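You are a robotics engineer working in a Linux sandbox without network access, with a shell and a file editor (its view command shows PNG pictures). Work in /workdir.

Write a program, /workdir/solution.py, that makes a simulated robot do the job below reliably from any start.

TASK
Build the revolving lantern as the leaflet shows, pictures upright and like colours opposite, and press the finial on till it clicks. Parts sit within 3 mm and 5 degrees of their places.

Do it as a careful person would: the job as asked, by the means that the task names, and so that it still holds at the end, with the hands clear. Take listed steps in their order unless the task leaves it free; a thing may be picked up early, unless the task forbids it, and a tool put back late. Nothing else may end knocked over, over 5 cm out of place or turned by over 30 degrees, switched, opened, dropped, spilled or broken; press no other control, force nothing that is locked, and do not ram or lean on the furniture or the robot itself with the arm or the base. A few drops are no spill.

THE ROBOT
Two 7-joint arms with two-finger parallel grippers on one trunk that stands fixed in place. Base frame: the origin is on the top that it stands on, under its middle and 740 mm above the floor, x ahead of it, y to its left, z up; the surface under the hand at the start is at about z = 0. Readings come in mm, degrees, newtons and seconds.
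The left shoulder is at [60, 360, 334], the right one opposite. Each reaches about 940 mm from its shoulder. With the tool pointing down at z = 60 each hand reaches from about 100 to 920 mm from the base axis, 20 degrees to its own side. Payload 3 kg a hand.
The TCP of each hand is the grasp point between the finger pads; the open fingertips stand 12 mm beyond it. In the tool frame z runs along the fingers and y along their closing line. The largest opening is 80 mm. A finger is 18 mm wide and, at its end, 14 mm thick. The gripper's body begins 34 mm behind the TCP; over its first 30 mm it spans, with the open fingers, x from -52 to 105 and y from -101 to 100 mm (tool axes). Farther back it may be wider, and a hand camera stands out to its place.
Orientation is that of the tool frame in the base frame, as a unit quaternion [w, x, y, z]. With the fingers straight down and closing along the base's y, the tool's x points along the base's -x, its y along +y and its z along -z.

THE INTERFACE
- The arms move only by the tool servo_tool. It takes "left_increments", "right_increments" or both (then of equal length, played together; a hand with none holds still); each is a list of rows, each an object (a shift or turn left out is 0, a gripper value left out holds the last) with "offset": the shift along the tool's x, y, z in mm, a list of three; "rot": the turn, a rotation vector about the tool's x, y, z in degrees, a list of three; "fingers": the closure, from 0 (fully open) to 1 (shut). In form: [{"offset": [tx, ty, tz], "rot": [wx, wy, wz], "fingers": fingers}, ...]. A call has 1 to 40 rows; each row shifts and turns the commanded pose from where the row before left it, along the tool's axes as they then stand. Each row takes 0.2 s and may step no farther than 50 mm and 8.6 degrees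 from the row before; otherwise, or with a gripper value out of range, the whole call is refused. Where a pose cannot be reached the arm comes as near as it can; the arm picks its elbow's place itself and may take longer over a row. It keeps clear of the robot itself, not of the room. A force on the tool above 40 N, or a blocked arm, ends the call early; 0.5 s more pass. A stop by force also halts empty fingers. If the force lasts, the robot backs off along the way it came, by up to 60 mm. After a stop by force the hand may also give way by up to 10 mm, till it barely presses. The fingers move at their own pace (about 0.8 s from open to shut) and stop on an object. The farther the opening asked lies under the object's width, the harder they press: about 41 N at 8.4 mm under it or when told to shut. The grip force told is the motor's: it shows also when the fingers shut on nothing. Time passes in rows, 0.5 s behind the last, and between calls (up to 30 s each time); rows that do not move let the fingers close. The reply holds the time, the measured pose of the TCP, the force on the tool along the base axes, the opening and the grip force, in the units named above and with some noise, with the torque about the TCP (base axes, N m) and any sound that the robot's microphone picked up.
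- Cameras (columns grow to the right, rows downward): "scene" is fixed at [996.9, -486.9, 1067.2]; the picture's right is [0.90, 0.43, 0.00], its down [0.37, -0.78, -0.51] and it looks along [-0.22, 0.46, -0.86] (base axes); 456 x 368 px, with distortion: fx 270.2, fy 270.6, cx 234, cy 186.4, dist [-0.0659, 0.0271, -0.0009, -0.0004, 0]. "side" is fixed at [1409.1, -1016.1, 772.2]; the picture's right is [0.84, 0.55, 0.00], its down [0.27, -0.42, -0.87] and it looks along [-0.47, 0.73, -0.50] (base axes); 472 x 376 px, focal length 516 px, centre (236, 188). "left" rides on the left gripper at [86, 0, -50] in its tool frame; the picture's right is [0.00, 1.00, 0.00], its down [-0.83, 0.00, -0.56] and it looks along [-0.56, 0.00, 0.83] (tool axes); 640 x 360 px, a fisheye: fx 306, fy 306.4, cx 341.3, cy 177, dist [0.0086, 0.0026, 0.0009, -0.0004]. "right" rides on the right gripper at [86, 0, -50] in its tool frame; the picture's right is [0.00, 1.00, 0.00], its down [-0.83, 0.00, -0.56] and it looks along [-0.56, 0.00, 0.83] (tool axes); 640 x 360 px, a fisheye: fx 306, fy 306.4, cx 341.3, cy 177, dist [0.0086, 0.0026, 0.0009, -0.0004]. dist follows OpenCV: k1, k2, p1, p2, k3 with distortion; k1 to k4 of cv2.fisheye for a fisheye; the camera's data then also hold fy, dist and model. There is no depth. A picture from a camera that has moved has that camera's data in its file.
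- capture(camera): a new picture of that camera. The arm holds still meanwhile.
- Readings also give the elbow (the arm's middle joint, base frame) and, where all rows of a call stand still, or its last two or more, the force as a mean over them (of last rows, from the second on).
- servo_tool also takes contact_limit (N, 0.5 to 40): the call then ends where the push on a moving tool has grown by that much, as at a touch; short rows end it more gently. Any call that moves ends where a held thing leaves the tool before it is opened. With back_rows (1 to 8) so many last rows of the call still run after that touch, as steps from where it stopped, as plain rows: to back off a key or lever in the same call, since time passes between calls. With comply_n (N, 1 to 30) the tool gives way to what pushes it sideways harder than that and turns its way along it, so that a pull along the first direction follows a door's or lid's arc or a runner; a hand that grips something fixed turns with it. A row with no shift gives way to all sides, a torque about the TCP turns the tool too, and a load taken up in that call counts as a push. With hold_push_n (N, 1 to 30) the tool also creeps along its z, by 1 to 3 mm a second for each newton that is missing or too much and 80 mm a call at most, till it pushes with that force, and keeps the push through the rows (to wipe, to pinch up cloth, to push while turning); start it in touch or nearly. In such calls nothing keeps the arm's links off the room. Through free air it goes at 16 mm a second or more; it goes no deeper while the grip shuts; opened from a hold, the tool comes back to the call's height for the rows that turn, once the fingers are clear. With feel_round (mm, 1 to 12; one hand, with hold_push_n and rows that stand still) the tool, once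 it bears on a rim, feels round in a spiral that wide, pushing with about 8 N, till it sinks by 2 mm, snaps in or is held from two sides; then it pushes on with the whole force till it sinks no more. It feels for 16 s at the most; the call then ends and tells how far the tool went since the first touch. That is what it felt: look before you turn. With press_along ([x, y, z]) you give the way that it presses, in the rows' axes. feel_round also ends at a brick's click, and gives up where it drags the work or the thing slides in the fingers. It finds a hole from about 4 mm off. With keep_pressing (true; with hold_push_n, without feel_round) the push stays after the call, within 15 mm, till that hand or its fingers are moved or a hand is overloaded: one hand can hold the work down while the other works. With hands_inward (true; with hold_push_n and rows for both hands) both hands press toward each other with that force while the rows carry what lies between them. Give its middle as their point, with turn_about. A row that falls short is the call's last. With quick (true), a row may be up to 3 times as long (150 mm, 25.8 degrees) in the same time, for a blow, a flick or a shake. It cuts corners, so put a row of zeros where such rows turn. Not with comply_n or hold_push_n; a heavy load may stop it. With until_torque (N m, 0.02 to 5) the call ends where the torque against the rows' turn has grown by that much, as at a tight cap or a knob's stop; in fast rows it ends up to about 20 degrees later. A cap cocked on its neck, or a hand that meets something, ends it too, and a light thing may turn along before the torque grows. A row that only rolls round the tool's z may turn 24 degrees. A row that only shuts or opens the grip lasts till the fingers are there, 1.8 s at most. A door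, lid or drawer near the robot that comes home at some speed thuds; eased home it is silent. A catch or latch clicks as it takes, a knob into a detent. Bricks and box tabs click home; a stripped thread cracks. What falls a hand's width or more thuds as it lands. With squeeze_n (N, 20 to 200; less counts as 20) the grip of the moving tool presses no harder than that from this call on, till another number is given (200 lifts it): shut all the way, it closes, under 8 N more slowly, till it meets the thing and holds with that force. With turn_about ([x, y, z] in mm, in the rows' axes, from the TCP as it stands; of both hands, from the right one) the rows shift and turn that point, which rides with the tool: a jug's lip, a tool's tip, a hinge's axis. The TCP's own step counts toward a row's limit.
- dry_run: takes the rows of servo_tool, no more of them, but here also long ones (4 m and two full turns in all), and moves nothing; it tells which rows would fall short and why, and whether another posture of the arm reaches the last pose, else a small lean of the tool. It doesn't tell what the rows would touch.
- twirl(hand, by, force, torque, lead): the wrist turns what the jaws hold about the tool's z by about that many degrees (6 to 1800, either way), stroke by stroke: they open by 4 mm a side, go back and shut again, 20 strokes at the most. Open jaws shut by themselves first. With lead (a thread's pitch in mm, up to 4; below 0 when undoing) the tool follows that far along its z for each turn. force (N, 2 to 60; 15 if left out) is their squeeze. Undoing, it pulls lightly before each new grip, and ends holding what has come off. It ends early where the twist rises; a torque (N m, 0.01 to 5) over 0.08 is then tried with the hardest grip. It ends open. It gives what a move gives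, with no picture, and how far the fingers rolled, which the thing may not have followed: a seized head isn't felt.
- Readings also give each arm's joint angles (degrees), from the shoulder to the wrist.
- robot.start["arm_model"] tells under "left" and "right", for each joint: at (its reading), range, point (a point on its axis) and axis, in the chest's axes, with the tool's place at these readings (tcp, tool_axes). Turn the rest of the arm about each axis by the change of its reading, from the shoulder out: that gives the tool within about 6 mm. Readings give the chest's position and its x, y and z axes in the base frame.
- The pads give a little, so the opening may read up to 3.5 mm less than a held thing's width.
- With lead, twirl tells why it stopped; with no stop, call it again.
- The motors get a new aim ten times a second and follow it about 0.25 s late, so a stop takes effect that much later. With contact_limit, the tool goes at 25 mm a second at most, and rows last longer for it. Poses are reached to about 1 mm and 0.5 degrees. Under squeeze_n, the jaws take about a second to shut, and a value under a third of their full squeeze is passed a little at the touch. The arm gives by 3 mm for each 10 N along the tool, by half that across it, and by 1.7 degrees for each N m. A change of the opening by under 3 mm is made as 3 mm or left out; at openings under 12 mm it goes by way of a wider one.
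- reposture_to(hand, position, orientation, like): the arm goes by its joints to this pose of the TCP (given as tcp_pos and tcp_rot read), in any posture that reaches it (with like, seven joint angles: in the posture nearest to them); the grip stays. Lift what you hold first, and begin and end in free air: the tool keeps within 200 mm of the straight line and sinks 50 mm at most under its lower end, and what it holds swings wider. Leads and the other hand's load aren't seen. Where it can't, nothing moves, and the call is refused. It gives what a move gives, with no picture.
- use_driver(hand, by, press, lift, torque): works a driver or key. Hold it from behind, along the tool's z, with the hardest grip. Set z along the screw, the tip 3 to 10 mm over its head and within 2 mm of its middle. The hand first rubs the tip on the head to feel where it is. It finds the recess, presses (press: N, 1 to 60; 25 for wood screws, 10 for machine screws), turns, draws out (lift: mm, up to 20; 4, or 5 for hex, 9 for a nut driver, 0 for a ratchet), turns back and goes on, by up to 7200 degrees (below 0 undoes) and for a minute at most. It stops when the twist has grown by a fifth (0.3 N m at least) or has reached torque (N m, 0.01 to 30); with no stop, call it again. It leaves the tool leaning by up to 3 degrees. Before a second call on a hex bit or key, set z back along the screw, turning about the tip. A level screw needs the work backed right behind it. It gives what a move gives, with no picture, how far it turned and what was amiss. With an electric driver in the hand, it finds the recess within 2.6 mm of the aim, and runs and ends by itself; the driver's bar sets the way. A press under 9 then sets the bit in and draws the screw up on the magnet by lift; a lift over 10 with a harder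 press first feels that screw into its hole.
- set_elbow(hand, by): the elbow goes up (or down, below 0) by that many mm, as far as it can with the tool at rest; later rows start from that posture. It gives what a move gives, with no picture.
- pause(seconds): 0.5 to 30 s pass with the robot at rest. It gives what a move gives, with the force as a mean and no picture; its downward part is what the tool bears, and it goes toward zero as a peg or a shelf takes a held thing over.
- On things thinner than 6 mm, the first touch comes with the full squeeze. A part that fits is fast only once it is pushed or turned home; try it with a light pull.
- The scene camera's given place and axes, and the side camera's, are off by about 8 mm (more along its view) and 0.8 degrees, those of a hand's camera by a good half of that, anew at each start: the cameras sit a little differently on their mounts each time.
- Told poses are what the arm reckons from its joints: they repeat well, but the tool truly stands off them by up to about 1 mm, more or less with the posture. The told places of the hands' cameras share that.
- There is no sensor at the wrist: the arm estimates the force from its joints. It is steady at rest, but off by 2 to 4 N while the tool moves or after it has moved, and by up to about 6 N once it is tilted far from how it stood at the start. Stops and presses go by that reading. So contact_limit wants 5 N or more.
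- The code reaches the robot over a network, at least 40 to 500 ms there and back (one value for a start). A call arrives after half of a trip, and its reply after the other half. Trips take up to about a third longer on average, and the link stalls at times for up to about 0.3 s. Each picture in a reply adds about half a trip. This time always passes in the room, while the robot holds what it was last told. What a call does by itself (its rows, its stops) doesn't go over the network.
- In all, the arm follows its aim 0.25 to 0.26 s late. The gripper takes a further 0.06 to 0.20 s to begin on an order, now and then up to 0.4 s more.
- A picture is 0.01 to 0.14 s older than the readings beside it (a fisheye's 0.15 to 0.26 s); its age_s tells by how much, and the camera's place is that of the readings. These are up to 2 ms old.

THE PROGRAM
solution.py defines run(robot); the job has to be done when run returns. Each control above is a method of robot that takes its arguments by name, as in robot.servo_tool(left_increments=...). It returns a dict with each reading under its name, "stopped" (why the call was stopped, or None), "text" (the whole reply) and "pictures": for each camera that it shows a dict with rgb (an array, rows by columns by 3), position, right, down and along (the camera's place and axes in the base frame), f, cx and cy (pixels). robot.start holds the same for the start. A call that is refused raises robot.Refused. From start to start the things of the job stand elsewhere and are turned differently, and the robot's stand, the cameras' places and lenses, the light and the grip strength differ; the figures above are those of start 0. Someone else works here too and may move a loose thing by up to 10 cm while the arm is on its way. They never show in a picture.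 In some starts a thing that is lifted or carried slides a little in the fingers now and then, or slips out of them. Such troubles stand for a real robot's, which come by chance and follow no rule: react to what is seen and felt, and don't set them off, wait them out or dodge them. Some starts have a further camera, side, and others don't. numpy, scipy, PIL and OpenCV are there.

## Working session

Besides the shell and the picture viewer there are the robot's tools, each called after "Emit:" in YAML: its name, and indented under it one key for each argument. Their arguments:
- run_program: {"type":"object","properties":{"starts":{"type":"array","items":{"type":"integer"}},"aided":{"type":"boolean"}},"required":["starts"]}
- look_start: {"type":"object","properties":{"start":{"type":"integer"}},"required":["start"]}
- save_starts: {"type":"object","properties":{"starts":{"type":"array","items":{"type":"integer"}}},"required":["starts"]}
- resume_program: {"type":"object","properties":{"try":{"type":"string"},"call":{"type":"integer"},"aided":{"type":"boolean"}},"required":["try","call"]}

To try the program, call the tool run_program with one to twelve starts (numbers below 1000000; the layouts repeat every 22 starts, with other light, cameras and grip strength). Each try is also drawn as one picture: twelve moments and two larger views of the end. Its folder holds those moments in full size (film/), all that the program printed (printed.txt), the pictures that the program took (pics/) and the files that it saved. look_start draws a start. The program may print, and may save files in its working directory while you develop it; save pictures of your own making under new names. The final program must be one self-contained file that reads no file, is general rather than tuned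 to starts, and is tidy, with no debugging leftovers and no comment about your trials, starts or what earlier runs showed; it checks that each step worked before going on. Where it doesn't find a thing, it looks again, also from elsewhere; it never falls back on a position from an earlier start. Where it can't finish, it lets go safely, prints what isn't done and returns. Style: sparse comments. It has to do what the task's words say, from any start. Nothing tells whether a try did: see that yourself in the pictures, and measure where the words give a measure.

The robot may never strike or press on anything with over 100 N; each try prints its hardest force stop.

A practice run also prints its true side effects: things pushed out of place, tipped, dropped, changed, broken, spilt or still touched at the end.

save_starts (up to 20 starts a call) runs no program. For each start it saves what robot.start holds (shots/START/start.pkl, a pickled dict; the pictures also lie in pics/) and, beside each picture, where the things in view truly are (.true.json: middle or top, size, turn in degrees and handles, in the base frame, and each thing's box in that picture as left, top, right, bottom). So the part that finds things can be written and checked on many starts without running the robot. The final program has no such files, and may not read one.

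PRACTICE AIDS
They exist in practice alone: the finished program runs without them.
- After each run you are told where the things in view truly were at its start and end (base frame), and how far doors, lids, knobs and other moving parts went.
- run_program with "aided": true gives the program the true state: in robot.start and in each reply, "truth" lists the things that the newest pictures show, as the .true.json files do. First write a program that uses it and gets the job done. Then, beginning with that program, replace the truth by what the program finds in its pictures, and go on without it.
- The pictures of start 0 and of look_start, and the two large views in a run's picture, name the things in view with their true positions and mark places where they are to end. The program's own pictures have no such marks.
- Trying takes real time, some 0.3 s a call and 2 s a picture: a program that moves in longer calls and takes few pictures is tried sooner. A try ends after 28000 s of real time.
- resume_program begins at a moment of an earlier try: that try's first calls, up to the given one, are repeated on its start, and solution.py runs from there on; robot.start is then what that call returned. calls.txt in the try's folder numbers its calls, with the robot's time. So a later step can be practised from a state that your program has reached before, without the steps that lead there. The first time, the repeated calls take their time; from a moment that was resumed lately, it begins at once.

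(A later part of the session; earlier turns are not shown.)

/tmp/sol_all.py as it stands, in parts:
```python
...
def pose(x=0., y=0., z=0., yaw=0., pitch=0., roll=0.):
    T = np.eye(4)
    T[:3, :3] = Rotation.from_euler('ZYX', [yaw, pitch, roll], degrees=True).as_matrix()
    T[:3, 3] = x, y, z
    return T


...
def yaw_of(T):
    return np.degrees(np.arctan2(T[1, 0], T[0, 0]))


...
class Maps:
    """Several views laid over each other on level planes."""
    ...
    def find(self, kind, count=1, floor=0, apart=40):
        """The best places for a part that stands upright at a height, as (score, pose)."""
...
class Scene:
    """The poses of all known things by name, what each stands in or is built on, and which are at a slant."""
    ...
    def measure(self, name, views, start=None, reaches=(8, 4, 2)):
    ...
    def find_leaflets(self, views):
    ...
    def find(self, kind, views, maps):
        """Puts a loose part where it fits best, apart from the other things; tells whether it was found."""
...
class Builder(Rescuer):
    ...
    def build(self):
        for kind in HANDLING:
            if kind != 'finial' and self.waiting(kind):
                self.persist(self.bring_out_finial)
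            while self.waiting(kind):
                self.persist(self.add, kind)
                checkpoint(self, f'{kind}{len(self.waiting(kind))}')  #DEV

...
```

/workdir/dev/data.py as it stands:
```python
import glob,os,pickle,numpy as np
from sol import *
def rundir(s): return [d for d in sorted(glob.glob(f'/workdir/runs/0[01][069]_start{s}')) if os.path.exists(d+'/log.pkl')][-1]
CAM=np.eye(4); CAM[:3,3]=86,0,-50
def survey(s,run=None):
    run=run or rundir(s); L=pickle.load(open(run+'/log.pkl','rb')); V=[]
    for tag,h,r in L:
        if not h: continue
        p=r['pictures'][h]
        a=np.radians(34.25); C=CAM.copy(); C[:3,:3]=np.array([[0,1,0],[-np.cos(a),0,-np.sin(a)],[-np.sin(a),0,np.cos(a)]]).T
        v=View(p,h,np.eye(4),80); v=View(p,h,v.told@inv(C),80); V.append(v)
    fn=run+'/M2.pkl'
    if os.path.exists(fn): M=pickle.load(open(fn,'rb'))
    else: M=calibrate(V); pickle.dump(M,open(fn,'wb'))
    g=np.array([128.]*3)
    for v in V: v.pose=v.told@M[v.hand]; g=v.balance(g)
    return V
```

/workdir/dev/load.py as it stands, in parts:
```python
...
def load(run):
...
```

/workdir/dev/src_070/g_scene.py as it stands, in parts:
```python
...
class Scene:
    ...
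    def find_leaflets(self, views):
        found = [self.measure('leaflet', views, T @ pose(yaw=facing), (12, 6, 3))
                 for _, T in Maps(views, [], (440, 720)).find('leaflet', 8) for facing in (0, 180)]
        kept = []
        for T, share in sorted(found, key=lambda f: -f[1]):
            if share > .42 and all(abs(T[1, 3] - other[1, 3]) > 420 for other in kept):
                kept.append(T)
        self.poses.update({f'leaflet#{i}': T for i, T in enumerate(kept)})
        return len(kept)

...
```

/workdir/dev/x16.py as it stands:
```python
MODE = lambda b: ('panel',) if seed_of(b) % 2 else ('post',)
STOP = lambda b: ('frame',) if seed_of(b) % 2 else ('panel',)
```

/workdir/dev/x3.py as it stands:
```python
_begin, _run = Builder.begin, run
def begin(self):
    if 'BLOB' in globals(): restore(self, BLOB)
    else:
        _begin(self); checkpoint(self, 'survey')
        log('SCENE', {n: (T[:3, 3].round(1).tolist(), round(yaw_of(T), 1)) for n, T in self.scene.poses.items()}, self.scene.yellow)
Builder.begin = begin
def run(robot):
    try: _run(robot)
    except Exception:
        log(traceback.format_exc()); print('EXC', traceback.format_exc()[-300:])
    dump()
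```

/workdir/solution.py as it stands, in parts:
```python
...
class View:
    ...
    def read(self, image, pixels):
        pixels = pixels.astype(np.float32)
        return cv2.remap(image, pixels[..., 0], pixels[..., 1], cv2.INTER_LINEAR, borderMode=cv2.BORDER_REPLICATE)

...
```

```bash
cd /workdir/dev; cat > t90.py <<'E'
import sys,build,glob
sol=build.load()
from sol import *
import data
for s in range(int(sys.argv[1]),22,2):
    try: V=data.survey(s)
    except Exception as e: print(s,'nodata',repr(e)[:50]); continue
    sc=Scene()
    found = [sc.measure('leaflet', V, T @ pose(yaw=facing), (12, 6, 3)) for _, T in Maps(V, [], (440, 720)).find('leaflet', 8) for facing in (0, 180)]
    found.sort(key=lambda f:-f[1])
    n=sc.find_leaflets(V)
    print(s,n,[(round(sh,2),T[:2,3].round().tolist(),round(yaw_of(T))) for T,sh in found[:6]],flush=True)
E
export OMP_NUM_THREADS=1 OPENBLAS_NUM_THREADS=1; (python t90.py 0 > /tmp/a.txt 2>&1 & sleep 2; python t90.py 1 > /tmp/b.txt 2>&1; wait); cat /tmp/a.txt /tmp/b.txt | sort -n
```

```text
0 0 [(0.0, [440.0, -720.0], -21), (0.0, [440.0, -720.0], 159), (0.0, [480.0, -720.0], -21), (0.0, [480.0, -720.0], 159), (0.0, [520.0, -720.0], -21), (0.0, [520.0, -720.0], 159)]
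1 0 [(0.0, [440.0, -720.0], -21), (0.0, [440.0, -720.0], 159), (0.0, [480.0, -720.0], -21), (0.0, [480.0, -720.0], 159), (0.0, [520.0, -720.0], -21), (0.0, [520.0, -720.0], 159)]
2 0 [(0.0, [440.0, -720.0], -21), (0.0, [440.0, -720.0], 159), (0.0, [480.0, -720.0], -21), (0.0, [480.0, -720.0], 159), (0.0, [520.0, -720.0], -21), (0.0, [520.0, -720.0], 159)]
3 0 [(0.0, [440.0, -720.0], -21), (0.0, [440.0, -720.0], 159), (0.0, [480.0, -720.0], -21), (0.0, [480.0, -720.0], 159), (0.0, [520.0, -720.0], -21), (0.0, [520.0, -720.0], 159)]
4 0 [(0.0, [440.0, -720.0], -21), (0.0, [440.0, -720.0], 159), (0.0, [480.0, -720.0], -21), (0.0, [480.0, -720.0], 159), (0.0, [520.0, -720.0], -21), (0.0, [520.0, -720.0], 159)]
5 0 [(0.0, [440.0, -720.0], -21), (0.0, [440.0, -720.0], 159), (0.0, [480.0, -720.0], -21), (0.0, [480.0, -720.0], 159), (0.0, [520.0, -720.0], -21), (0.0, [520.0, -720.0], 159)]
6 0 [(0.0, [440.0, -720.0], -21), (0.0, [440.0, -720.0], 159), (0.0, [480.0, -720.0], -21), (0.0, [480.0, -720.0], 159), (0.0, [520.0, -720.0], -21), (0.0, [520.0, -720.0], 159)]
7 0 [(0.0, [440.0, -720.0], -21), (0.0, [440.0, -720.0], 159), (0.0, [480.0, -720.0], -21), (0.0, [480.0, -720.0], 159), (0.0, [520.0, -720.0], -21), (0.0, [520.0, -720.0], 159)]
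8 0 [(0.0, [440.0, -720.0], -21), (0.0, [440.0, -720.0], 159), (0.0, [480.0, -720.0], -21), (0.0, [480.0, -720.0], 159), (0.0, [520.0, -720.0], -21), (0.0, [520.0, -720.0], 159)]
9 0 [(0.0, [440.0, -720.0], -21), (0.0, [440.0, -720.0], 159), (0.0, [480.0, -720.0], -21), (0.0, [480.0, -720.0], 159), (0.0, [520.0, -720.0], -21), (0.0, [520.0, -720.0], 159)]
10 0 [(0.0, [440.0, -720.0], -21), (0.0, [440.0, -720.0], 159), (0.0, [480.0, -720.0], -21), (0.0, [480.0, -720.0], 159), (0.0, [520.0, -720.0], -21), (0.0, [520.0, -720.0], 159)]
11 0 [(0.0, [440.0, -720.0], -21), (0.0, [440.0, -720.0], 159), (0.0, [480.0, -720.0], -21), (0.0, [480.0, -720.0], 159), (0.0, [520.0, -720.0], -21), (0.0, [520.0, -720.0], 159)]
12 0 [(0.0, [440.0, -720.0], -21), (0.0, [440.0, -720.0], 159), (0.0, [480.0, -720.0], -21), (0.0, [480.0, -720.0], 159), (0.0, [520.0, -720.0], -21), (0.0, [520.0, -720.0], 159)]
13 0 [(0.0, [440.0, -720.0], -21), (0.0, [440.0, -720.0], 159), (0.0, [480.0, -720.0], -21), (0.0, [480.0, -720.0], 159), (0.0, [520.0, -720.0], -21), (0.0, [520.0, -720.0], 159)]
14 0 [(0.0, [440.0, -720.0], -21), (0.0, [440.0, -720.0], 159), (0.0, [480.0, -720.0], -21), (0.0, [480.0, -720.0], 159), (0.0, [520.0, -720.0], -21), (0.0, [520.0, -720.0], 159)]
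15 0 [(0.0, [440.0, -720.0], -21), (0.0, [440.0, -720.0], 159), (0.0, [480.0, -720.0], -21), (0.0, [480.0, -720.0], 159), (0.0, [520.0, -720.0], -21), (0.0, [520.0, -720.0], 159)]
16 0 [(0.0, [440.0, -720.0], -21), (0.0, [440.0, -720.0], 159), (0.0, [480.0, -720.0], -21), (0.0, [480.0, -720.0], 159), (0.0, [520.0, -720.0], -21), (0.0, [520.0, -720.0], 159)]
17 0 [(0.0, [440.0, -720.0], -21), (0.0, [440.0, -720.0], 159), (0.0, [480.0, -720.0], -21), (0.0, [480.0, -720.0], 159), (0.0, [520.0, -720.0], -21), (0.0, [520.0, -720.0], 159)]
18 0 [(0.0, [440.0, -720.0], -21), (0.0, [440.0, -720.0], 159), (0.0, [480.0, -720.0], -21), (0.0, [480.0, -720.0], 159), (0.0, [520.0, -720.0], -21), (0.0, [520.0, -720.0], 159)]
19 0 [(0.0, [440.0, -720.0], -21), (0.0, [440.0, -720.0], 159), (0.0, [480.0, -720.0], -21), (0.0, [480.0, -720.0], 159), (0.0, [520.0, -720.0], -21), (0.0, [520.0, -720.0], 159)]
20 0 [(0.0, [440.0, -720.0], -21), (0.0, [440.0, -720.0], 159), (0.0, [480.0, -720.0], -21), (0.0, [480.0, -720.0], 159), (0.0, [520.0, -720.0], -21), (0.0, [520.0, -720.0], 159)]
21 0 [(0.0, [440.0, -720.0], -21), (0.0, [440.0, -720.0], 159), (0.0, [480.0, -720.0], -21), (0.0, [480.0, -720.0], 159), (0.0, [520.0, -720.0], -21), (0.0, [520.0, -720.0], 159)]
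```

```bash
cd /workdir/dev; cat load.py; cat fv.py | head -40; ls ../runs | grep -E '^06[0-3]|^05[6-9]' | tr '\n' ' '; cat ../src/d_view.py
```

```text
import pickle,numpy as np,cv2
from sol import *
def load(run):
    vs,fs=pickle.load(open(f'/workdir/runs/{run}/fits.pkl','rb')); V=[]
    import zlib; fs=[pickle.loads(zlib.decompress(f)) if isinstance(f,bytes) else f for f in fs]
    for d in vs:
        if isinstance(d['rgb'],bytes): d['rgb']=cv2.imdecode(np.frombuffer(d['rgb'],np.uint8),1)
        v=View.__new__(View); v.__dict__.update(d); v.fingers=[Solid(*s) for s in d['fingers']]; v.maps={}; v.slack=0.
        v.image=cv2.GaussianBlur((v.rgb/d['grey']).astype(np.float32),(0,0),.6); V.append(v)
    F=[f[:5]+([Solid(*s) for s in f[5]],)+f[6:] for f in fs]
    return {v.index:v for v in V},F
import build,sys
build.load()
from load import *
from meas import sheet
def draw(v,kind,T,others,scale=3,pad=12,reach=3,full=False,raw=False):
    im=cv2.resize(v.rgb[:,:,::-1],None,fx=scale,fy=scale,interpolation=cv2.INTER_CUBIC)
    P,px,n,pa=visible_outline(v,placed(T,LOOKS[kind] if isinstance(kind,str) else [Solid(*s) for s in kind]),others)
    if len(P) and not raw:
        off,sure=trace(v,px,n,pa,reach)
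        for p,o,s in zip(px,off,sure):
            c=(0,255,0) if s>.4 and abs(o)<1 else (0,255,255) if s>.4 else (255,0,255)
            cv2.circle(im,tuple(np.rint(((p+.5)*scale-.5)*4).astype(int)),4,c,-1,cv2.LINE_AA,2)
    if not full:
        if not len(P): px=v.project(T[:3,3])[None]
        a=np.maximum(px.min(0)-pad,0)*scale; b=(px.max(0)+pad)*scale
        im=im[int(a[1]):int(b[1]),int(a[0]):int(b[0])]
    return np.ascontiguousarray(im[::-1,::-1])
if __name__=='__main__':
    V,F=load(sys.argv[1]); ims=[]; scale=3
    for a in sys.argv[2:]:
        if a[0]=='x': scale=float(a[1:]); continue
        if a[0]=='v': im=np.ascontiguousarray(cv2.resize(V[int(a[1:])].rgb[::-1,::-1,::-1],None,fx=scale,fy=scale,interpolation=cv2.INTER_CUBIC))
        else:
            f=F[int(a.rstrip('ro'))]; im=draw(V[f[0][0 if 'o' in a else -1]],f[1] if f[1] in SHAPES else f[8],f[3],f[5],scale,raw=a[-1]=='r')
        cv2.putText(im,a,(3,14),0,.5,(255,0,0),2); ims.append(im)
    sheet(ims,W=1600)
056_start1 056_start11 056_start15 056_start9 057_start12 057_start17 057_start2 057_start20 057_start4 057_start6 058_start12 058_start20 058_start4 058_start6 059_start75 059_start81 059_start86 059_start89 059_start90 059_start91 059_start92 059_start93 059_start94 059_start99 060_start103 060_start114 060_start115 060_start116 060_start117 060_start118 060_start119 060_start121 061_start13 061_start18 061_start2 061_start3 061_start7 061_start9 062_start120 062_start122 062_start123 062_start124 062_start126 062_start127 062_start128 062_start129 063_start130 063_start131 063_start132 063_start133 063_start134 063_start135 063_start136 063_start137 

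# ---------------------------------------------------------------- pictures

def ramp(x, start, end):
    return np.clip((x - start) / (end - start), 0, 1)


def likeness(paint, rgb):
    """How well colours, given relative to the table's grey, match a paint (0 to 1)."""
    r, g, b = np.moveaxis(np.maximum(rgb, .05), -1, 0)
    warm, blue, bright = np.log(r / g), np.log(b / g), np.maximum(r, g)
    if paint in ('red', 'lacquer'):
        return ramp(warm, .4, .75) * ramp(blue, -.35, -.2) * ramp(bright, .3, .45)
    if paint == 'maroon':
        return ramp(warm, .14, .32) * ramp(blue, -.25, -.14)
    if paint == 'slit':
        return ramp(warm, .36, .18)
    if paint == 'green':
        return ramp(warm, -.15, -.35)
    if paint in ('wood', 'gold', 'fan'):
        return ramp(blue, -.1, -.22) * ramp(warm, 0, .08) * ramp(warm, .8, .55)
    if paint == 'cream':
        return ramp(bright, 1.15, 1.4) * ramp(blue, -.02, -.06) * ramp(warm, .2, .1)
    if paint == 'ivory':
        return ramp(blue, -.04, -.09) * ramp(warm, .18, .11) * ramp(bright, .5, .7)
    if paint == 'colour':
        return ramp(np.hypot(warm, blue), .2, .3)
    if paint == 'white':
        return ramp(np.minimum(g, b), .85, 1.3)
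    if paint == 'dark':
        return ramp(bright, .95, .65)
    if paint == 'black':
        return ramp(bright, .6, .35)
    if paint == 'pink':
        return ramp(warm, .2, .3) * ramp(warm, .75, .6) * ramp(blue, -.16, .06) * ramp(bright, .55, .75)
    if paint == 'yellow':
        return ramp(blue, -.48, -.62) * ramp(warm, .6, .45) * ramp(warm, -.15, -.05) * ramp(bright, .55, .75)
    if paint == 'print':
        return np.maximum(ramp(warm, .25, .4), ramp(blue, -.5, -.65))
    return ramp(np.hypot(warm, blue), .2, .1) * ramp(bright, .5, .7)


CAMERA = pose(86, 0, -50, pitch=-34)


def finger_boxes(gap):
    return [s for y in (-1, 1) for s in (box(9.5, 8, -8, 13, 0, y * (gap / 2 + 7.5)),
                                         box(11, 14, -36, -8, 0, y * (gap / 2 + 15)))]


class View:
    """A picture from a hand's fisheye camera."""

    def __init__(self, picture, hand, tool, gap):
        self.hand, self.tool, self.rgb = hand, tool, picture['rgb']
        self.told = np.eye(4)
        self.told[:3, :3] = Rotation.from_matrix(
            np.array([picture['right'], picture['down'], picture['along']], float).T).as_matrix()
        # The place told with the picture wanders against that of the tool, so it is not used.
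        self.told[:3, 3] = (tool @ CAMERA)[:3, 3]
        self.pose, self.slack = self.told, 0.
        self.focal = np.array([picture['f'], picture.get('fy', picture['f'])])
        self.centre = np.array([picture['cx'], picture['cy']])
        self.lens = np.r_[picture['dist'][3::-1], 1]
        self.size = np.array(self.rgb.shape[1::-1])
        self.fingers = placed(tool, finger_boxes(gap))
        self.image = None

    @property
    def eye(self):
        return self.pose[:3, 3]

    def project(self, points):
        X = (points - self.eye) @ self.pose[:3, :3]
        r = np.hypot(X[..., 0], X[..., 1]) + 1e-9
        angle = np.minimum(np.arctan2(r, X[..., 2]), 1.5)
        return X[..., :2] * (angle * np.polyval(self.lens, angle**2) / r)[..., None] * self.focal + self.centre

    def local_rays(self, pixels):
        x = (pixels - self.centre) / self.focal
        angle = radius = np.linalg.norm(x, axis=-1) + 1e-9
        for _ in range(4):
            angle = radius / np.polyval(self.lens, angle**2)
        return np.concatenate([x * (np.sin(angle) / radius)[..., None], np.cos(angle)[..., None]], -1)

    def rays(self, pixels):
        return self.local_rays(pixels) @ self.pose[:3, :3].T

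    def shows(self, pixels, margin=3):
        inside = ((pixels > margin) & (pixels < self.size - 1 - margin)).all(-1)
        return inside & (np.linalg.norm((pixels - self.centre) / self.focal, axis=-1) < 1.04)

    def sees(self, points, solids=(), slack=3.):
        distance = np.linalg.norm(points - self.eye, axis=1)
        first = cast(self.fingers + list(solids), self.eye, unit(points - self.eye)).min(0)
        return self.shows(self.project(points)) & (first > distance - slack)

    def read(self, image, pixels):
        pixels = pixels.astype(np.float32)
        return cv2.remap(image, pixels[..., 0], pixels[..., 1], cv2.INTER_LINEAR, borderMode=cv2.BORDER_REPLICATE)

    def colours(self, points):
        return self.read(self.image, self.project(points)[None])[0]

    def balance(self, grey):
        """Scales the colours by the table's grey, or by the one given if too little of the table shows."""
        table = grid(np.arange(660, 930, 10), np.arange(-550, 450, 10), [0])
        pixels = self.project(table)
        seen = self.read(self.rgb, pixels[None])[0][self.sees(table)].astype(float)
        seen = seen[np.ptp(seen, axis=1) < .2 * seen.max(1)]
        if len(seen) > 150:
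            grey = np.median(seen, 0)
        self.image = cv2.GaussianBlur((self.rgb / grey).astype(np.float32), (0, 0), .6)
        return grey


def grid(*axes):
    return np.array(list(itertools.product(*axes)), float)
```

```bash
cd /workdir/dev; cat > t90.py <<'E'
import sys,build,glob,os,re
sol=build.load()
from sol import *
from load import load
runs=sorted(os.path.basename(d) for d in glob.glob('/workdir/runs/0*') if re.match(r'0(59|6[0-3])',os.path.basename(d)) and os.path.exists(d+'/fits.pkl'))
for r in runs[int(sys.argv[1])::2]:
    V,F=load(r); V=[V[i] for i in range(12) if i in V]
    if len(V)<12 or not os.path.exists(f'/workdir/runs/{r}/cp_survey.pkl'): continue
    d,sc0,_=pickle.load(open(f'/workdir/runs/{r}/cp_survey.pkl','rb')) if (pickle:=__import__('pickle')) else None
    old=[(T[:2,3].round().tolist(),round(yaw_of(T))) for n,T in sc0['poses'].items() if 'leaflet' in n]
    for v in V: v.pose=v.told@d['mounts'][v.hand]
    sc=Scene()
    found = [sc.measure('leaflet', V, T @ pose(yaw=facing), (12, 6, 3)) for _, T in Maps(V, [], (440, 720)).find('leaflet', 8) for facing in (0, 180)]
    kept=[]; rej=0
    for T,share in sorted(found,key=lambda f:-f[1]):
        if all(abs(T[1,3]-o[0][1])>420 for o in kept):
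            if share>.42: kept.append((T[:2,3].round().tolist(),round(yaw_of(T)),round(share,2)))
            else: rej=max(rej,share)
    print(r,'old',old,'new',kept,'rej',round(rej,2),flush=True)
E
export OMP_NUM_THREADS=1 OPENBLAS_NUM_THREADS=1; (python t90.py 0 > /tmp/a.txt 2>&1 & sleep 2; python t90.py 1 > /tmp/b.txt 2>&1; wait); cat /tmp/a.txt /tmp/b.txt | sort
```

```text
059_start75 old [([558.0, 380.0], 180), ([549.0, -380.0], 0)] new [([558.0, 380.0], 180, 0.92), ([549.0, -380.0], 0, 0.89)] rej 0.3
059_start86 old [([548.0, -371.0], -2), ([559.0, 379.0], -180)] new [([548.0, -371.0], -2, 0.9), ([559.0, 379.0], -180, 0.87)] rej 0.28
059_start89 old [([539.0, -380.0], -1), ([558.0, 380.0], -180)] new [([539.0, -380.0], -1, 0.88), ([558.0, 380.0], -180, 0.84)] rej 0.29
059_start90 old [([546.0, -459.0], 2), ([559.0, 280.0], -180)] new [([546.0, -459.0], 2, 0.85), ([559.0, 280.0], -180, 0.74)] rej 0.29
059_start91 old [([545.0, -382.0], -3), ([558.0, 380.0], 180)] new [([545.0, -382.0], -3, 0.93), ([558.0, 380.0], 180, 0.92)] rej 0.32
060_start103 old [([578.0, -487.0], 3), ([558.0, 280.0], 180)] new [([578.0, -487.0], 3, 0.93), ([558.0, 280.0], 180, 0.89)] rej 0.31
060_start114 old [([558.0, 331.0], 180), ([548.0, -423.0], 0)] new [([558.0, 331.0], 180, 0.94), ([548.0, -424.0], 0, 0.92)] rej 0.36
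060_start115 old [([545.0, -425.0], -1), ([559.0, 329.0], -180)] new [([545.0, -425.0], -1, 0.93), ([559.0, 329.0], -180, 0.89)] rej 0.28
060_start116 old [([558.0, 430.0], 180), ([550.0, -329.0], 0)] new [([558.0, 430.0], 180, 0.86), ([550.0, -329.0], 0, 0.78)] rej 0.33
060_start117 old [([541.0, -444.0], 0), ([559.0, 281.0], 180)] new [([541.0, -444.0], 0, 0.89), ([559.0, 281.0], 180, 0.74)] rej 0.29
060_start118 old [([551.0, -289.0], -1), ([558.0, 479.0], -180)] new [([558.0, 479.0], -180, 0.87), ([551.0, -289.0], -1, 0.84)] rej 0.33
060_start119 old [([550.0, -381.0], 0), ([558.0, 380.0], 180)] new [([550.0, -381.0], 0, 0.89), ([558.0, 380.0], 180, 0.85)] rej 0.32
060_start121 old [([559.0, 381.0], 180), ([551.0, -314.0], -2), ([630.0, 812.0], 180)] new [([559.0, 381.0], 180, 0.91), ([551.0, -315.0], -2, 0.88)] rej 0.4
061_start13 old [([538.0, -478.0], -1), ([558.0, 281.0], 180)] new [([538.0, -478.0], -1, 0.82), ([558.0, 281.0], 180, 0.76)] rej 0.35
061_start18 old [([552.0, -310.0], -3), ([558.0, 380.0], -180)] new [([558.0, 380.0], -180, 0.82), ([552.0, -310.0], -3, 0.8)] rej 0.28
061_start2 old [([545.0, -459.0], 1), ([559.0, 281.0], 180)] new [([545.0, -459.0], 1, 0.94), ([559.0, 281.0], 180, 0.85)] rej 0.28
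061_start3 old [([546.0, -382.0], -3), ([558.0, 380.0], -180)] new [([546.0, -382.0], -3, 0.92), ([559.0, 380.0], -180, 0.89)] rej 0.33
061_start7 old [([542.0, -444.0], 0), ([559.0, 281.0], -180)] new [([542.0, -444.0], 0, 0.95), ([559.0, 282.0], -180, 0.85)] rej 0.32
061_start9 old [([552.0, -380.0], 0), ([560.0, 380.0], -180)] new [([552.0, -380.0], 0, 0.9), ([560.0, 380.0], -180, 0.84)] rej 0.35
062_start120 old [([556.0, -373.0], -2), ([560.0, 380.0], 180)] new [([557.0, -373.0], -2, 0.91), ([560.0, 380.0], 180, 0.88)] rej 0.28
062_start122 old [([558.0, 379.0], -180), ([556.0, -368.0], 2)] new [([558.0, 379.0], -180, 0.9), ([556.0, -368.0], 2, 0.86)] rej 0.26
062_start123 old [([539.0, -479.0], -1), ([559.0, 280.0], 180)] new [([539.0, -479.0], -1, 0.88), ([559.0, 280.0], 180, 0.83)] rej 0.28
062_start124 old [([556.0, -432.0], 5), ([558.0, 329.0], 180)] new [([557.0, -432.0], 5, 0.9), ([558.0, 329.0], 180, 0.86)] rej 0.32
062_start126 old [([541.0, -353.0], 0), ([558.0, 381.0], -180)] new [([558.0, 381.0], -180, 0.88), ([541.0, -353.0], 0, 0.88)] rej 0.31
062_start127 old [([551.0, -381.0], 0), ([559.0, 379.0], 180)] new [([559.0, 379.0], 180, 0.89), ([551.0, -381.0], 0, 0.87)] rej 0.26
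062_start128 old [([552.0, -311.0], -4), ([558.0, 379.0], 180)] new [([558.0, 379.0], 180, 0.85), ([552.0, -311.0], -4, 0.83)] rej 0.28
062_start129 old [([559.0, 479.0], 180), ([595.0, -250.0], -4)] new [([559.0, 480.0], 180, 0.88), ([595.0, -251.0], -4, 0.85)] rej 0
063_start130 old [([546.0, -369.0], -3), ([558.0, 382.0], -180)] new [([558.0, 382.0], -180, 0.91), ([546.0, -369.0], -3, 0.86)] rej 0.28
063_start131 old [([558.0, 380.0], -180), ([558.0, -318.0], 1)] new [([558.0, 380.0], -180, 0.92), ([558.0, -318.0], 1, 0.89)] rej 0.29
063_start132 old [([547.0, -315.0], 0), ([559.0, 380.0], -180)] new [([559.0, 380.0], -180, 0.89), ([547.0, -315.0], 0, 0.84)] rej 0.33
063_start133 old [([538.0, -379.0], -1), ([558.0, 380.0], 180)] new [([538.0, -380.0], -1, 0.85), ([558.0, 380.0], 180, 0.84)] rej 0.3
063_start134 old [([544.0, -458.0], 1), ([558.0, 281.0], -180)] new [([544.0, -458.0], 1, 0.91), ([558.0, 281.0], -180, 0.84)] rej 0.29
063_start135 old [([545.0, -381.0], -3), ([558.0, 381.0], 180)] new [([558.0, 381.0], 180, 0.91), ([545.0, -381.0], -3, 0.89)] rej 0.3
063_start136 old [([549.0, -423.0], 0), ([559.0, 330.0], -180)] new [([549.0, -423.0], 0, 0.92), ([559.0, 330.0], -180, 0.89)] rej 0.3
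063_start137 old [([545.0, -425.0], -1), ([559.0, 330.0], 180)] new [([545.0, -425.0], -1, 0.92), ([559.0, 330.0], 180, 0.88)] rej 0.33
```

```bash
cd /workdir; sed -i 's/if share > .42 and all/if share > .55 and all/' src/g_scene.py; grep -n "opening=" src/*.py | grep reach; python dev/build.py dev/hooks.py dev/x3.py dev/x15.py dev/x16.py; python -c "import ast;ast.parse(open('solution.py').read())"
```

```text
src/k_planner.py:58:    def reach(self, hand, kind, poses, rise, solids, grips=None, ways=(), opening=None):
```

Emit:
run_program:
  starts: [0,1,3,4,5,6,8,10]

```text
start 0: the program ran to its end; ended at 546 s after 315 calls; force stops 0; side effects: none; picture: runs/074_start0/film.png
truly, at the start (base frame, mm): lantern base middle [571.0, 37.0, 11.0], turned 76.0 degrees; lantern light middle [854.0, 60.0, 9.0], turned 71.0 degrees; spindle middle [762.0, 134.0, 47.0], turned 79.0 degrees; paper drum middle [709.0, -18.0, 36.0], turned -92.0 degrees; grooved post middle [769.0, 173.0, 73.0], turned 79.0 degrees; grooved post middle [777.0, 212.0, 73.0], turned 79.0 degrees; grooved post middle [784.0, 252.0, 73.0], turned 79.0 degrees; grooved post middle [792.0, 291.0, 73.0], turned 79.0 degrees; yellow lantern panel middle [813.0, 439.0, 63.0], turned 100.0 degrees; pink lantern panel middle [779.0, 433.0, 63.0], turned 100.0 degrees; yellow lantern panel middle [742.0, 427.0, 63.0], turned 100.0 degrees; pink lantern panel middle [705.0, 421.0, 63.0], turned 100.0 degrees; top frame middle [827.0, -371.0, 16.0], turned -76.0 degrees; lantern roof middle [762.0, -202.0, 31.0], turned 88.0 degrees; finial middle [905.0, -173.0, 9.0], turned 166.0 degrees; beater middle [405.0, -194.0, 63.0], turned -90.0 degrees
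truly, at the end (base frame, mm): lantern base middle [571.0, 37.0, 11.0], turned 76.0 degrees; lantern light middle [572.0, 37.0, 27.0], turned -122.0 degrees; spindle middle [572.0, 37.0, 65.0], turned 105.0 degrees; paper drum middle [572.0, 36.0, 87.0], turned -60.0 degrees; grooved post middle [754.0, 136.0, 26.0], turned -42.0 degrees; grooved post middle [777.0, 212.0, 73.0], turned 79.0 degrees; grooved post middle [784.0, 252.0, 73.0], turned 79.0 degrees; grooved post middle [792.0, 292.0, 73.0], turned 79.0 degrees; yellow lantern panel middle [813.0, 439.0, 63.0], turned 100.0 degrees; pink lantern panel middle [779.0, 433.0, 63.0], turned 100.0 degrees; yellow lantern panel middle [742.0, 427.0, 63.0], turned 100.0 degrees; pink lantern panel middle [705.0, 421.0, 63.0], turned 100.0 degrees; top frame middle [827.0, -371.0, 16.0], turned -76.0 degrees; lantern roof middle [762.0, -202.0, 31.0], turned 88.0 degrees; finial middle [865.0, -204.0, 9.0], turned -137.0 degrees; xylophone leaflet middle [559.0, 380.0, 133.0], turned -90.0 degrees
Not finished, since the post is nowhere to be seen. Not built in: post, panel, frame, roof, finial.

start 1: the program ran to its end; ended at 709 s after 472 calls; force stops 0; side effects: none; picture: runs/074_start1/film.png
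truly, at the start (base frame, mm): lantern base middle [765.0, -9.0, 11.0], turned 83.0 degrees; lantern light middle [638.0, 82.0, 9.0], turned 44.0 degrees; spindle middle [732.0, 145.0, 47.0], turned 89.0 degrees; paper drum middle [841.0, 147.0, 36.0], turned -82.0 degrees; grooved post middle [733.0, 185.0, 73.0], turned 89.0 degrees; grooved post middle [734.0, 225.0, 73.0], turned 89.0 degrees; grooved post middle [735.0, 265.0, 73.0], turned 89.0 degrees; grooved post middle [736.0, 305.0, 73.0], turned 89.0 degrees; yellow lantern panel middle [852.0, 419.0, 63.0], turned 105.0 degrees; pink lantern panel middle [820.0, 410.0, 63.0], turned 105.0 degrees; yellow lantern panel middle [783.0, 400.0, 63.0], turned 105.0 degrees; pink lantern panel middle [746.0, 391.0, 63.0], turned 105.0 degrees; top frame middle [812.0, -425.0, 14.0], turned -26.0 degrees; lantern roof middle [737.0, -217.0, 31.0], turned 97.0 degrees; finial middle [629.0, -47.0, 9.0], turned -27.0 degrees; beater middle [405.0, -194.0, 63.0], turned -90.0 degrees
truly, at the end (base frame, mm): lantern base middle [764.0, -9.0, 11.0], turned 83.0 degrees; lantern light middle [763.0, -9.0, 27.0], turned 22.0 degrees; paper drum middle [764.0, -9.0, 87.0], turned -103.0 degrees; grooved post middle [752.0, 250.0, 26.0], turned 19.0 degrees; grooved post middle [735.0, 224.0, 73.0], turned 89.0 degrees; grooved post middle [736.0, 264.0, 73.0], turned 89.0 degrees; grooved post middle [810.0, -68.0, 73.0], turned -8.0 degrees; yellow lantern panel middle [852.0, 419.0, 63.0], turned 105.0 degrees; pink lantern panel middle [820.0, 410.0, 63.0], turned 105.0 degrees; yellow lantern panel middle [783.0, 400.0, 63.0], turned 105.0 degrees; pink lantern panel middle [746.0, 391.0, 63.0], turned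 105.0 degrees; top frame middle [812.0, -425.0, 14.0], turned -26.0 degrees; lantern roof middle [737.0, -217.0, 31.0], turned 97.0 degrees; finial middle [629.0, -47.0, 9.0], turned -27.0 degrees; lantern leaflet middle [539.0, -380.0, 133.0], turned 89.0 degrees; xylophone leaflet middle [559.0, 380.0, 133.0], turned -90.0 degrees
Not finished, since the post is nowhere to be seen. Not built in: post, panel, frame, roof, finial.

start 3: the program ran to its end; ended at 1302 s after 898 calls; force stops 0; side effects: none; picture: runs/074_start3/film.png
truly, at the start (base frame, mm): lantern base middle [647.0, -55.0, 11.0], turned -116.0 degrees; lantern light middle [641.0, 100.0, 9.0], turned -115.0 degrees; spindle middle [733.0, 87.0, 47.0], turned 94.0 degrees; paper drum middle [861.0, 329.0, 36.0], turned 173.0 degrees; grooved post middle [730.0, 127.0, 73.0], turned 94.0 degrees; grooved post middle [727.0, 167.0, 73.0], turned 94.0 degrees; grooved post middle [725.0, 207.0, 73.0], turned 94.0 degrees; grooved post middle [722.0, 247.0, 73.0], turned 94.0 degrees; yellow lantern panel middle [886.0, 430.0, 63.0], turned 89.0 degrees; pink lantern panel middle [852.0, 430.0, 63.0], turned 89.0 degrees; yellow lantern panel middle [814.0, 431.0, 63.0], turned 89.0 degrees; pink lantern panel middle [776.0, 431.0, 63.0], turned 89.0 degrees; top frame middle [752.0, -344.0, 18.0], turned -176.0 degrees; lantern roof middle [842.0, -158.0, 31.0], turned -12.0 degrees; finial middle [834.0, 57.0, 9.0], turned -19.0 degrees; lantern leaflet middle [546.0, -381.0, 133.0], turned 87.0 degrees
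truly, at the end (base frame, mm): lantern base middle [648.0, -56.0, 11.0], turned -116.0 degrees; lantern light middle [649.0, -55.0, 27.0], turned -36.0 degrees; spindle middle [649.0, -55.0, 65.0], turned 109.0 degrees; paper drum middle [649.0, -55.0, 87.0], turned 116.0 degrees; grooved post middle [577.0, -80.0, 73.0], turned 64.0 degrees; grooved post middle [679.0, -211.0, 8.0], turned 13.0 degrees; grooved post middle [719.0, -32.0, 73.0], turned -116.0 degrees; grooved post middle [624.0, 15.0, 73.0], turned -116.0 degrees; yellow lantern panel middle [886.0, 430.0, 63.0], turned 89.0 degrees; pink lantern panel middle [852.0, 430.0, 63.0], turned 89.0 degrees; yellow lantern panel middle [814.0, 431.0, 63.0], turned 89.0 degrees; pink lantern panel middle [776.0, 431.0, 63.0], turned 89.0 degrees; top frame middle [752.0, -344.0, 18.0], turned -176.0 degrees; lantern roof middle [842.0, -158.0, 31.0], turned -12.0 degrees; finial middle [834.0, 59.0, 9.0], turned 17.0 degrees; xylophone leaflet middle [559.0, 380.0, 133.0], turned -90.0 degrees
Not finished, since the post#1 is hemmed in. Not built in: post, panel, frame, roof, finial.

start 4: the program ran to its end; ended at 1206 s after 570 calls; force stops 0; side effects: none; picture: runs/074_start4/film.png
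truly, at the start (base frame, mm): lantern base middle [573.0, -8.0, 11.0], turned -100.0 degrees; lantern light middle [824.0, -20.0, 9.0], turned -155.0 degrees; spindle middle [731.0, 84.0, 47.0], turned 83.0 degrees; paper drum middle [854.0, 73.0, 36.0], turned 127.0 degrees; grooved post middle [736.0, 124.0, 73.0], turned 83.0 degrees; grooved post middle [741.0, 164.0, 73.0], turned 83.0 degrees; grooved post middle [745.0, 203.0, 73.0], turned 83.0 degrees; grooved post middle [750.0, 243.0, 73.0], turned 83.0 degrees; yellow lantern panel middle [823.0, 345.0, 63.0], turned 97.0 degrees; pink lantern panel middle [790.0, 341.0, 63.0], turned 97.0 degrees; yellow lantern panel middle [752.0, 336.0, 63.0], turned 97.0 degrees; pink lantern panel middle [714.0, 331.0, 63.0], turned 97.0 degrees; top frame middle [828.0, -411.0, 17.0], turned -92.0 degrees; lantern roof middle [788.0, -222.0, 31.0], turned 60.0 degrees; finial middle [716.0, -29.0, 9.0], turned -152.0 degrees; gift box leaflet middle [551.0, 770.0, 133.0], turned 90.0 degrees
truly, at the end (base frame, mm): lantern base middle [574.0, -8.0, 11.0], turned -100.0 degrees; lantern light middle [574.0, -7.0, 27.0], turned -90.0 degrees; spindle middle [574.0, -7.0, 65.0], turned 110.0 degrees; paper drum middle [574.0, -7.0, 87.0], turned 12.0 degrees; grooved post middle [530.0, 54.0, 73.0], turned -10.0 degrees; grooved post middle [512.0, -51.0, 73.0], turned -10.0 degrees; grooved post middle [635.0, 35.0, 73.0], turned -10.0 degrees; grooved post middle [617.0, -69.0, 73.0], turned -9.0 degrees; yellow lantern panel middle [803.0, 126.0, 14.0], turned 50.0 degrees; pink lantern panel middle [785.0, 342.0, 71.0], turned 99.0 degrees; yellow lantern panel middle [765.0, 337.0, 62.0], turned 99.0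 degrees; pink lantern panel middle [753.0, 226.0, 24.0], turned 127.0 degrees; top frame middle [828.0, -411.0, 17.0], turned -92.0 degrees; lantern roof middle [788.0, -222.0, 31.0], turned 60.0 degrees; finial middle [716.0, -29.0, 9.0], turned -152.0 degrees; lantern leaflet middle [549.0, -423.0, 133.0], turned 90.0 degrees
Not finished, since the panel is nowhere to be seen. Not built in: panel, frame, roof, finial.

start 5: the program ran to its end; ended at 1316 s after 734 calls; force stops 0; side effects: none; picture: runs/074_start5/film.png
truly, at the start (base frame, mm): lantern base middle [715.0, -62.0, 11.0], turned 99.0 degrees; lantern light middle [836.0, 76.0, 9.0], turned -2.0 degrees; spindle middle [734.0, 82.0, 47.0], turned 84.0 degrees; paper drum middle [853.0, 189.0, 36.0], turned 49.0 degrees; grooved post middle [738.0, 122.0, 73.0], turned 84.0 degrees; grooved post middle [742.0, 162.0, 73.0], turned 84.0 degrees; grooved post middle [746.0, 202.0, 73.0], turned 84.0 degrees; grooved post middle [750.0, 242.0, 73.0], turned 84.0 degrees; yellow lantern panel middle [846.0, 363.0, 63.0], turned 80.0 degrees; pink lantern panel middle [813.0, 369.0, 63.0], turned 80.0 degrees; yellow lantern panel middle [776.0, 376.0, 63.0], turned 80.0 degrees; pink lantern panel middle [738.0, 382.0, 63.0], turned 80.0 degrees; top frame middle [800.0, -457.0, 18.0], turned 33.0 degrees; lantern roof middle [821.0, -245.0, 31.0], turned 123.0 degrees; finial middle [854.0, -28.0, 9.0], turned -72.0 degrees; lantern leaflet middle [545.0, -424.0, 133.0], turned 89.0 degrees
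truly, at the end (base frame, mm): lantern base middle [714.0, -62.0, 11.0], turned 99.0 degrees; lantern light middle [715.0, -62.0, 27.0], turned -41.0 degrees; spindle middle [715.0, -62.0, 65.0], turned 115.0 degrees; paper drum middle [716.0, -62.0, 87.0], turned -45.0 degrees; grooved post middle [775.0, -105.0, 73.0], turned -171.0 degrees; grooved post middle [671.0, -85.0, 26.0], turned 15.0 degrees; grooved post middle [684.0, 170.0, 8.0], turned -16.0 degrees; grooved post middle [537.0, 136.0, 11.0], turned 122.0 degrees; yellow lantern panel middle [846.0, 363.0, 63.0], turned 80.0 degrees; pink lantern panel middle [813.0, 369.0, 63.0], turned 80.0 degrees; yellow lantern panel middle [776.0, 376.0, 63.0], turned 80.0 degrees; pink lantern panel middle [738.0, 382.0, 63.0], turned 80.0 degrees; top frame middle [800.0, -457.0, 18.0], turned 33.0 degrees; lantern roof middle [822.0, -247.0, 31.0], turned 124.0 degrees; finial middle [703.0, -301.0, 9.0], turned -149.0 degrees; lantern leaflet middle [545.0, -424.0, 133.0], turned 89.0 degrees
Not finished, since the post#1 is hemmed in. Not built in: post, panel, frame, roof, finial.

start 6: the program ran to its end; ended at 1546 s after 821 calls; force stops 0; side effects: none; picture: runs/074_start6/film.png
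truly, at the start (base frame, mm): lantern base middle [654.0, 48.0, 11.0], turned 61.0 degrees; lantern light middle [859.0, -20.0, 9.0], turned -86.0 degrees; spindle middle [731.0, 197.0, 47.0], turned 90.0 degrees; paper drum middle [835.0, 261.0, 36.0], turned -163.0 degrees; grooved post middle [731.0, 237.0, 73.0], turned 90.0 degrees; grooved post middle [730.0, 277.0, 73.0], turned 90.0 degrees; grooved post middle [730.0, 317.0, 73.0], turned 90.0 degrees; grooved post middle [730.0, 357.0, 73.0], turned 90.0 degrees; yellow lantern panel middle [849.0, 464.0, 63.0], turned 99.0 degrees; pink lantern panel middle [816.0, 459.0, 63.0], turned 99.0 degrees; yellow lantern panel middle [778.0, 452.0, 63.0], turned 99.0 degrees; pink lantern panel middle [741.0, 446.0, 63.0], turned 99.0 degrees; top frame middle [771.0, -359.0, 14.0], turned 98.0 degrees; lantern roof middle [778.0, -159.0, 31.0], turned 89.0 degrees; finial middle [862.0, 88.0, 9.0], turned -146.0 degrees; lantern leaflet middle [551.0, -330.0, 133.0], turned 90.0 degrees
truly, at the end (base frame, mm): lantern base middle [563.0, 59.0, 11.0], turned 62.0 degrees; lantern light middle [564.0, 60.0, 27.0], turned 71.0 degrees; spindle middle [564.0, 60.0, 65.0], turned 87.0 degrees; paper drum middle [563.0, 60.0, 87.0], turned 79.0 degrees; grooved post middle [585.0, -12.0, 73.0], turned -28.0 degrees; grooved post middle [491.0, 38.0, 73.0], turned 153.0 degrees; grooved post middle [635.0, 81.0, 73.0], turned 66.0 degrees; grooved post middle [541.0, 132.0, 73.0], turned 62.0 degrees; yellow lantern panel middle [864.0, 266.0, 2.0], turned 136.0 degrees; pink lantern panel middle [610.0, 35.0, 73.0], turned -119.0 degrees; yellow lantern panel middle [631.0, 169.0, 4.0], turned 149.0 degrees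; pink lantern panel middle [516.0, 85.0, 73.0], turned -118.0 degrees; top frame middle [771.0, -359.0, 14.0], turned 98.0 degrees; lantern roof middle [778.0, -159.0, 31.0], turned 89.0 degrees; finial middle [820.0, 150.0, 9.0], turned 42.0 degrees; xylophone leaflet middle [559.0, 430.0, 133.0], turned -90.0 degrees
Not finished, since the panel lies where it cannot be taken. Not built in: panel, frame, roof, finial.

start 8: the program ran to its end; ended at 962 s after 624 calls; force stops 0; side effects: none; picture: runs/074_start8/film.png
truly, at the start (base frame, mm): lantern base middle [622.0, 99.0, 11.0], turned -119.0 degrees; lantern light middle [808.0, 253.0, 9.0], turned 117.0 degrees; spindle middle [706.0, 237.0, 47.0], turned 86.0 degrees; paper drum middle [837.0, 92.0, 36.0], turned -167.0 degrees; grooved post middle [709.0, 277.0, 73.0], turned 86.0 degrees; grooved post middle [712.0, 317.0, 73.0], turned 86.0 degrees; grooved post middle [715.0, 357.0, 73.0], turned 86.0 degrees; grooved post middle [718.0, 397.0, 73.0], turned 86.0 degrees; yellow lantern panel middle [897.0, 399.0, 63.0], turned 92.0 degrees; pink lantern panel middle [863.0, 398.0, 63.0], turned 92.0 degrees; yellow lantern panel middle [825.0, 396.0, 63.0], turned 92.0 degrees; pink lantern panel middle [787.0, 395.0, 63.0], turned 92.0 degrees; top frame middle [779.0, -351.0, 14.0], turned 159.0 degrees; lantern roof middle [796.0, -88.0, 31.0], turned 95.0 degrees; finial middle [749.0, 46.0, 9.0], turned 131.0 degrees; beater middle [405.0, -94.0, 63.0], turned -90.0 degrees
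truly, at the end (base frame, mm): lantern base middle [623.0, 99.0, 11.0], turned -119.0 degrees; lantern light middle [623.0, 99.0, 27.0], turned 74.0 degrees; spindle middle [624.0, 99.0, 65.0], turned -164.0 degrees; paper drum middle [624.0, 99.0, 87.0], turned 118.0 degrees; grooved post middle [546.0, 166.0, 8.0], turned -50.0 degrees; grooved post middle [551.0, 78.0, 73.0], turned 62.0 degrees; grooved post middle [644.0, 27.0, 73.0], turned 61.0 degrees; grooved post middle [695.0, 120.0, 73.0], turned -119.0 degrees; yellow lantern panel middle [897.0, 399.0, 63.0], turned 92.0 degrees; pink lantern panel middle [863.0, 398.0, 63.0], turned 92.0 degrees; yellow lantern panel middle [825.0, 396.0, 63.0], turned 92.0 degrees; pink lantern panel middle [787.0, 395.0, 63.0], turned 92.0 degrees; top frame middle [779.0, -351.0, 14.0], turned 159.0 degrees; lantern roof middle [796.0, -88.0, 31.0], turned 95.0 degrees; finial middle [820.0, 182.0, 9.0], turned 103.0 degrees; xylophone leaflet middle [559.0, 480.0, 133.0], turned -90.0 degrees
Not finished, since the post lies where it cannot be taken. Not built in: post, panel, frame, roof, finial.

start 10: the program ran to its end; ended at 1376 s after 735 calls; force stops 0; side effects: none; picture: runs/074_start10/film.png
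truly, at the start (base frame, mm): lantern base middle [670.0, -1.0, 11.0], turned -83.0 degrees; lantern light middle [829.0, 328.0, 9.0], turned 37.0 degrees; spindle middle [709.0, 134.0, 47.0], turned 83.0 degrees; paper drum middle [837.0, 229.0, 36.0], turned -146.0 degrees; grooved post middle [714.0, 173.0, 73.0], turned 83.0 degrees; grooved post middle [719.0, 213.0, 73.0], turned 83.0 degrees; grooved post middle [724.0, 253.0, 73.0], turned 83.0 degrees; grooved post middle [729.0, 292.0, 73.0], turned 83.0 degrees; yellow lantern panel middle [873.0, 449.0, 63.0], turned 103.0 degrees; pink lantern panel middle [840.0, 442.0, 63.0], turned 103.0 degrees; yellow lantern panel middle [803.0, 433.0, 63.0], turned 103.0 degrees; pink lantern panel middle [766.0, 425.0, 63.0], turned 103.0 degrees; top frame middle [838.0, -427.0, 14.0], turned -94.0 degrees; lantern roof middle [743.0, -200.0, 31.0], turned 89.0 degrees; finial middle [900.0, -238.0, 9.0], turned 71.0 degrees; lantern leaflet middle [556.0, -374.0, 133.0], turned 88.0 degrees
truly, at the end (base frame, mm): lantern base middle [669.0, 0.0, 11.0], turned -83.0 degrees; lantern light middle [669.0, 0.0, 27.0], turned 156.0 degrees; spindle middle [668.0, 0.0, 65.0], turned 66.0 degrees; paper drum middle [666.0, -1.0, 87.0], turned 167.0 degrees; grooved post middle [728.0, -46.0, 73.0], turned 97.0 degrees; grooved post middle [715.0, 59.0, 73.0], turned 94.0 degrees; grooved post middle [623.0, -59.0, 73.0], turned 95.0 degrees; grooved post middle [610.0, 46.0, 73.0], turned 97.0 degrees; yellow lantern panel middle [662.0, 53.0, 73.0], turned -173.0 degrees; pink lantern panel middle [762.0, 19.0, 15.0], turned 154.0 degrees; yellow lantern panel middle [927.0, 48.0, 2.0], turned 126.0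 degrees; pink lantern panel middle [617.0, -6.0, 73.0], turned -83.0 degrees; top frame middle [838.0, -427.0, 14.0], turned -94.0 degrees; lantern roof middle [743.0, -200.0, 31.0], turned 89.0 degrees; finial middle [881.0, -240.0, 9.0], turned 131.0 degrees; xylophone leaflet middle [559.0, 380.0, 133.0], turned -90.0 degrees
Not finished, since the panel#1 is hemmed in. Not built in: panel, frame, roof, finial.
```

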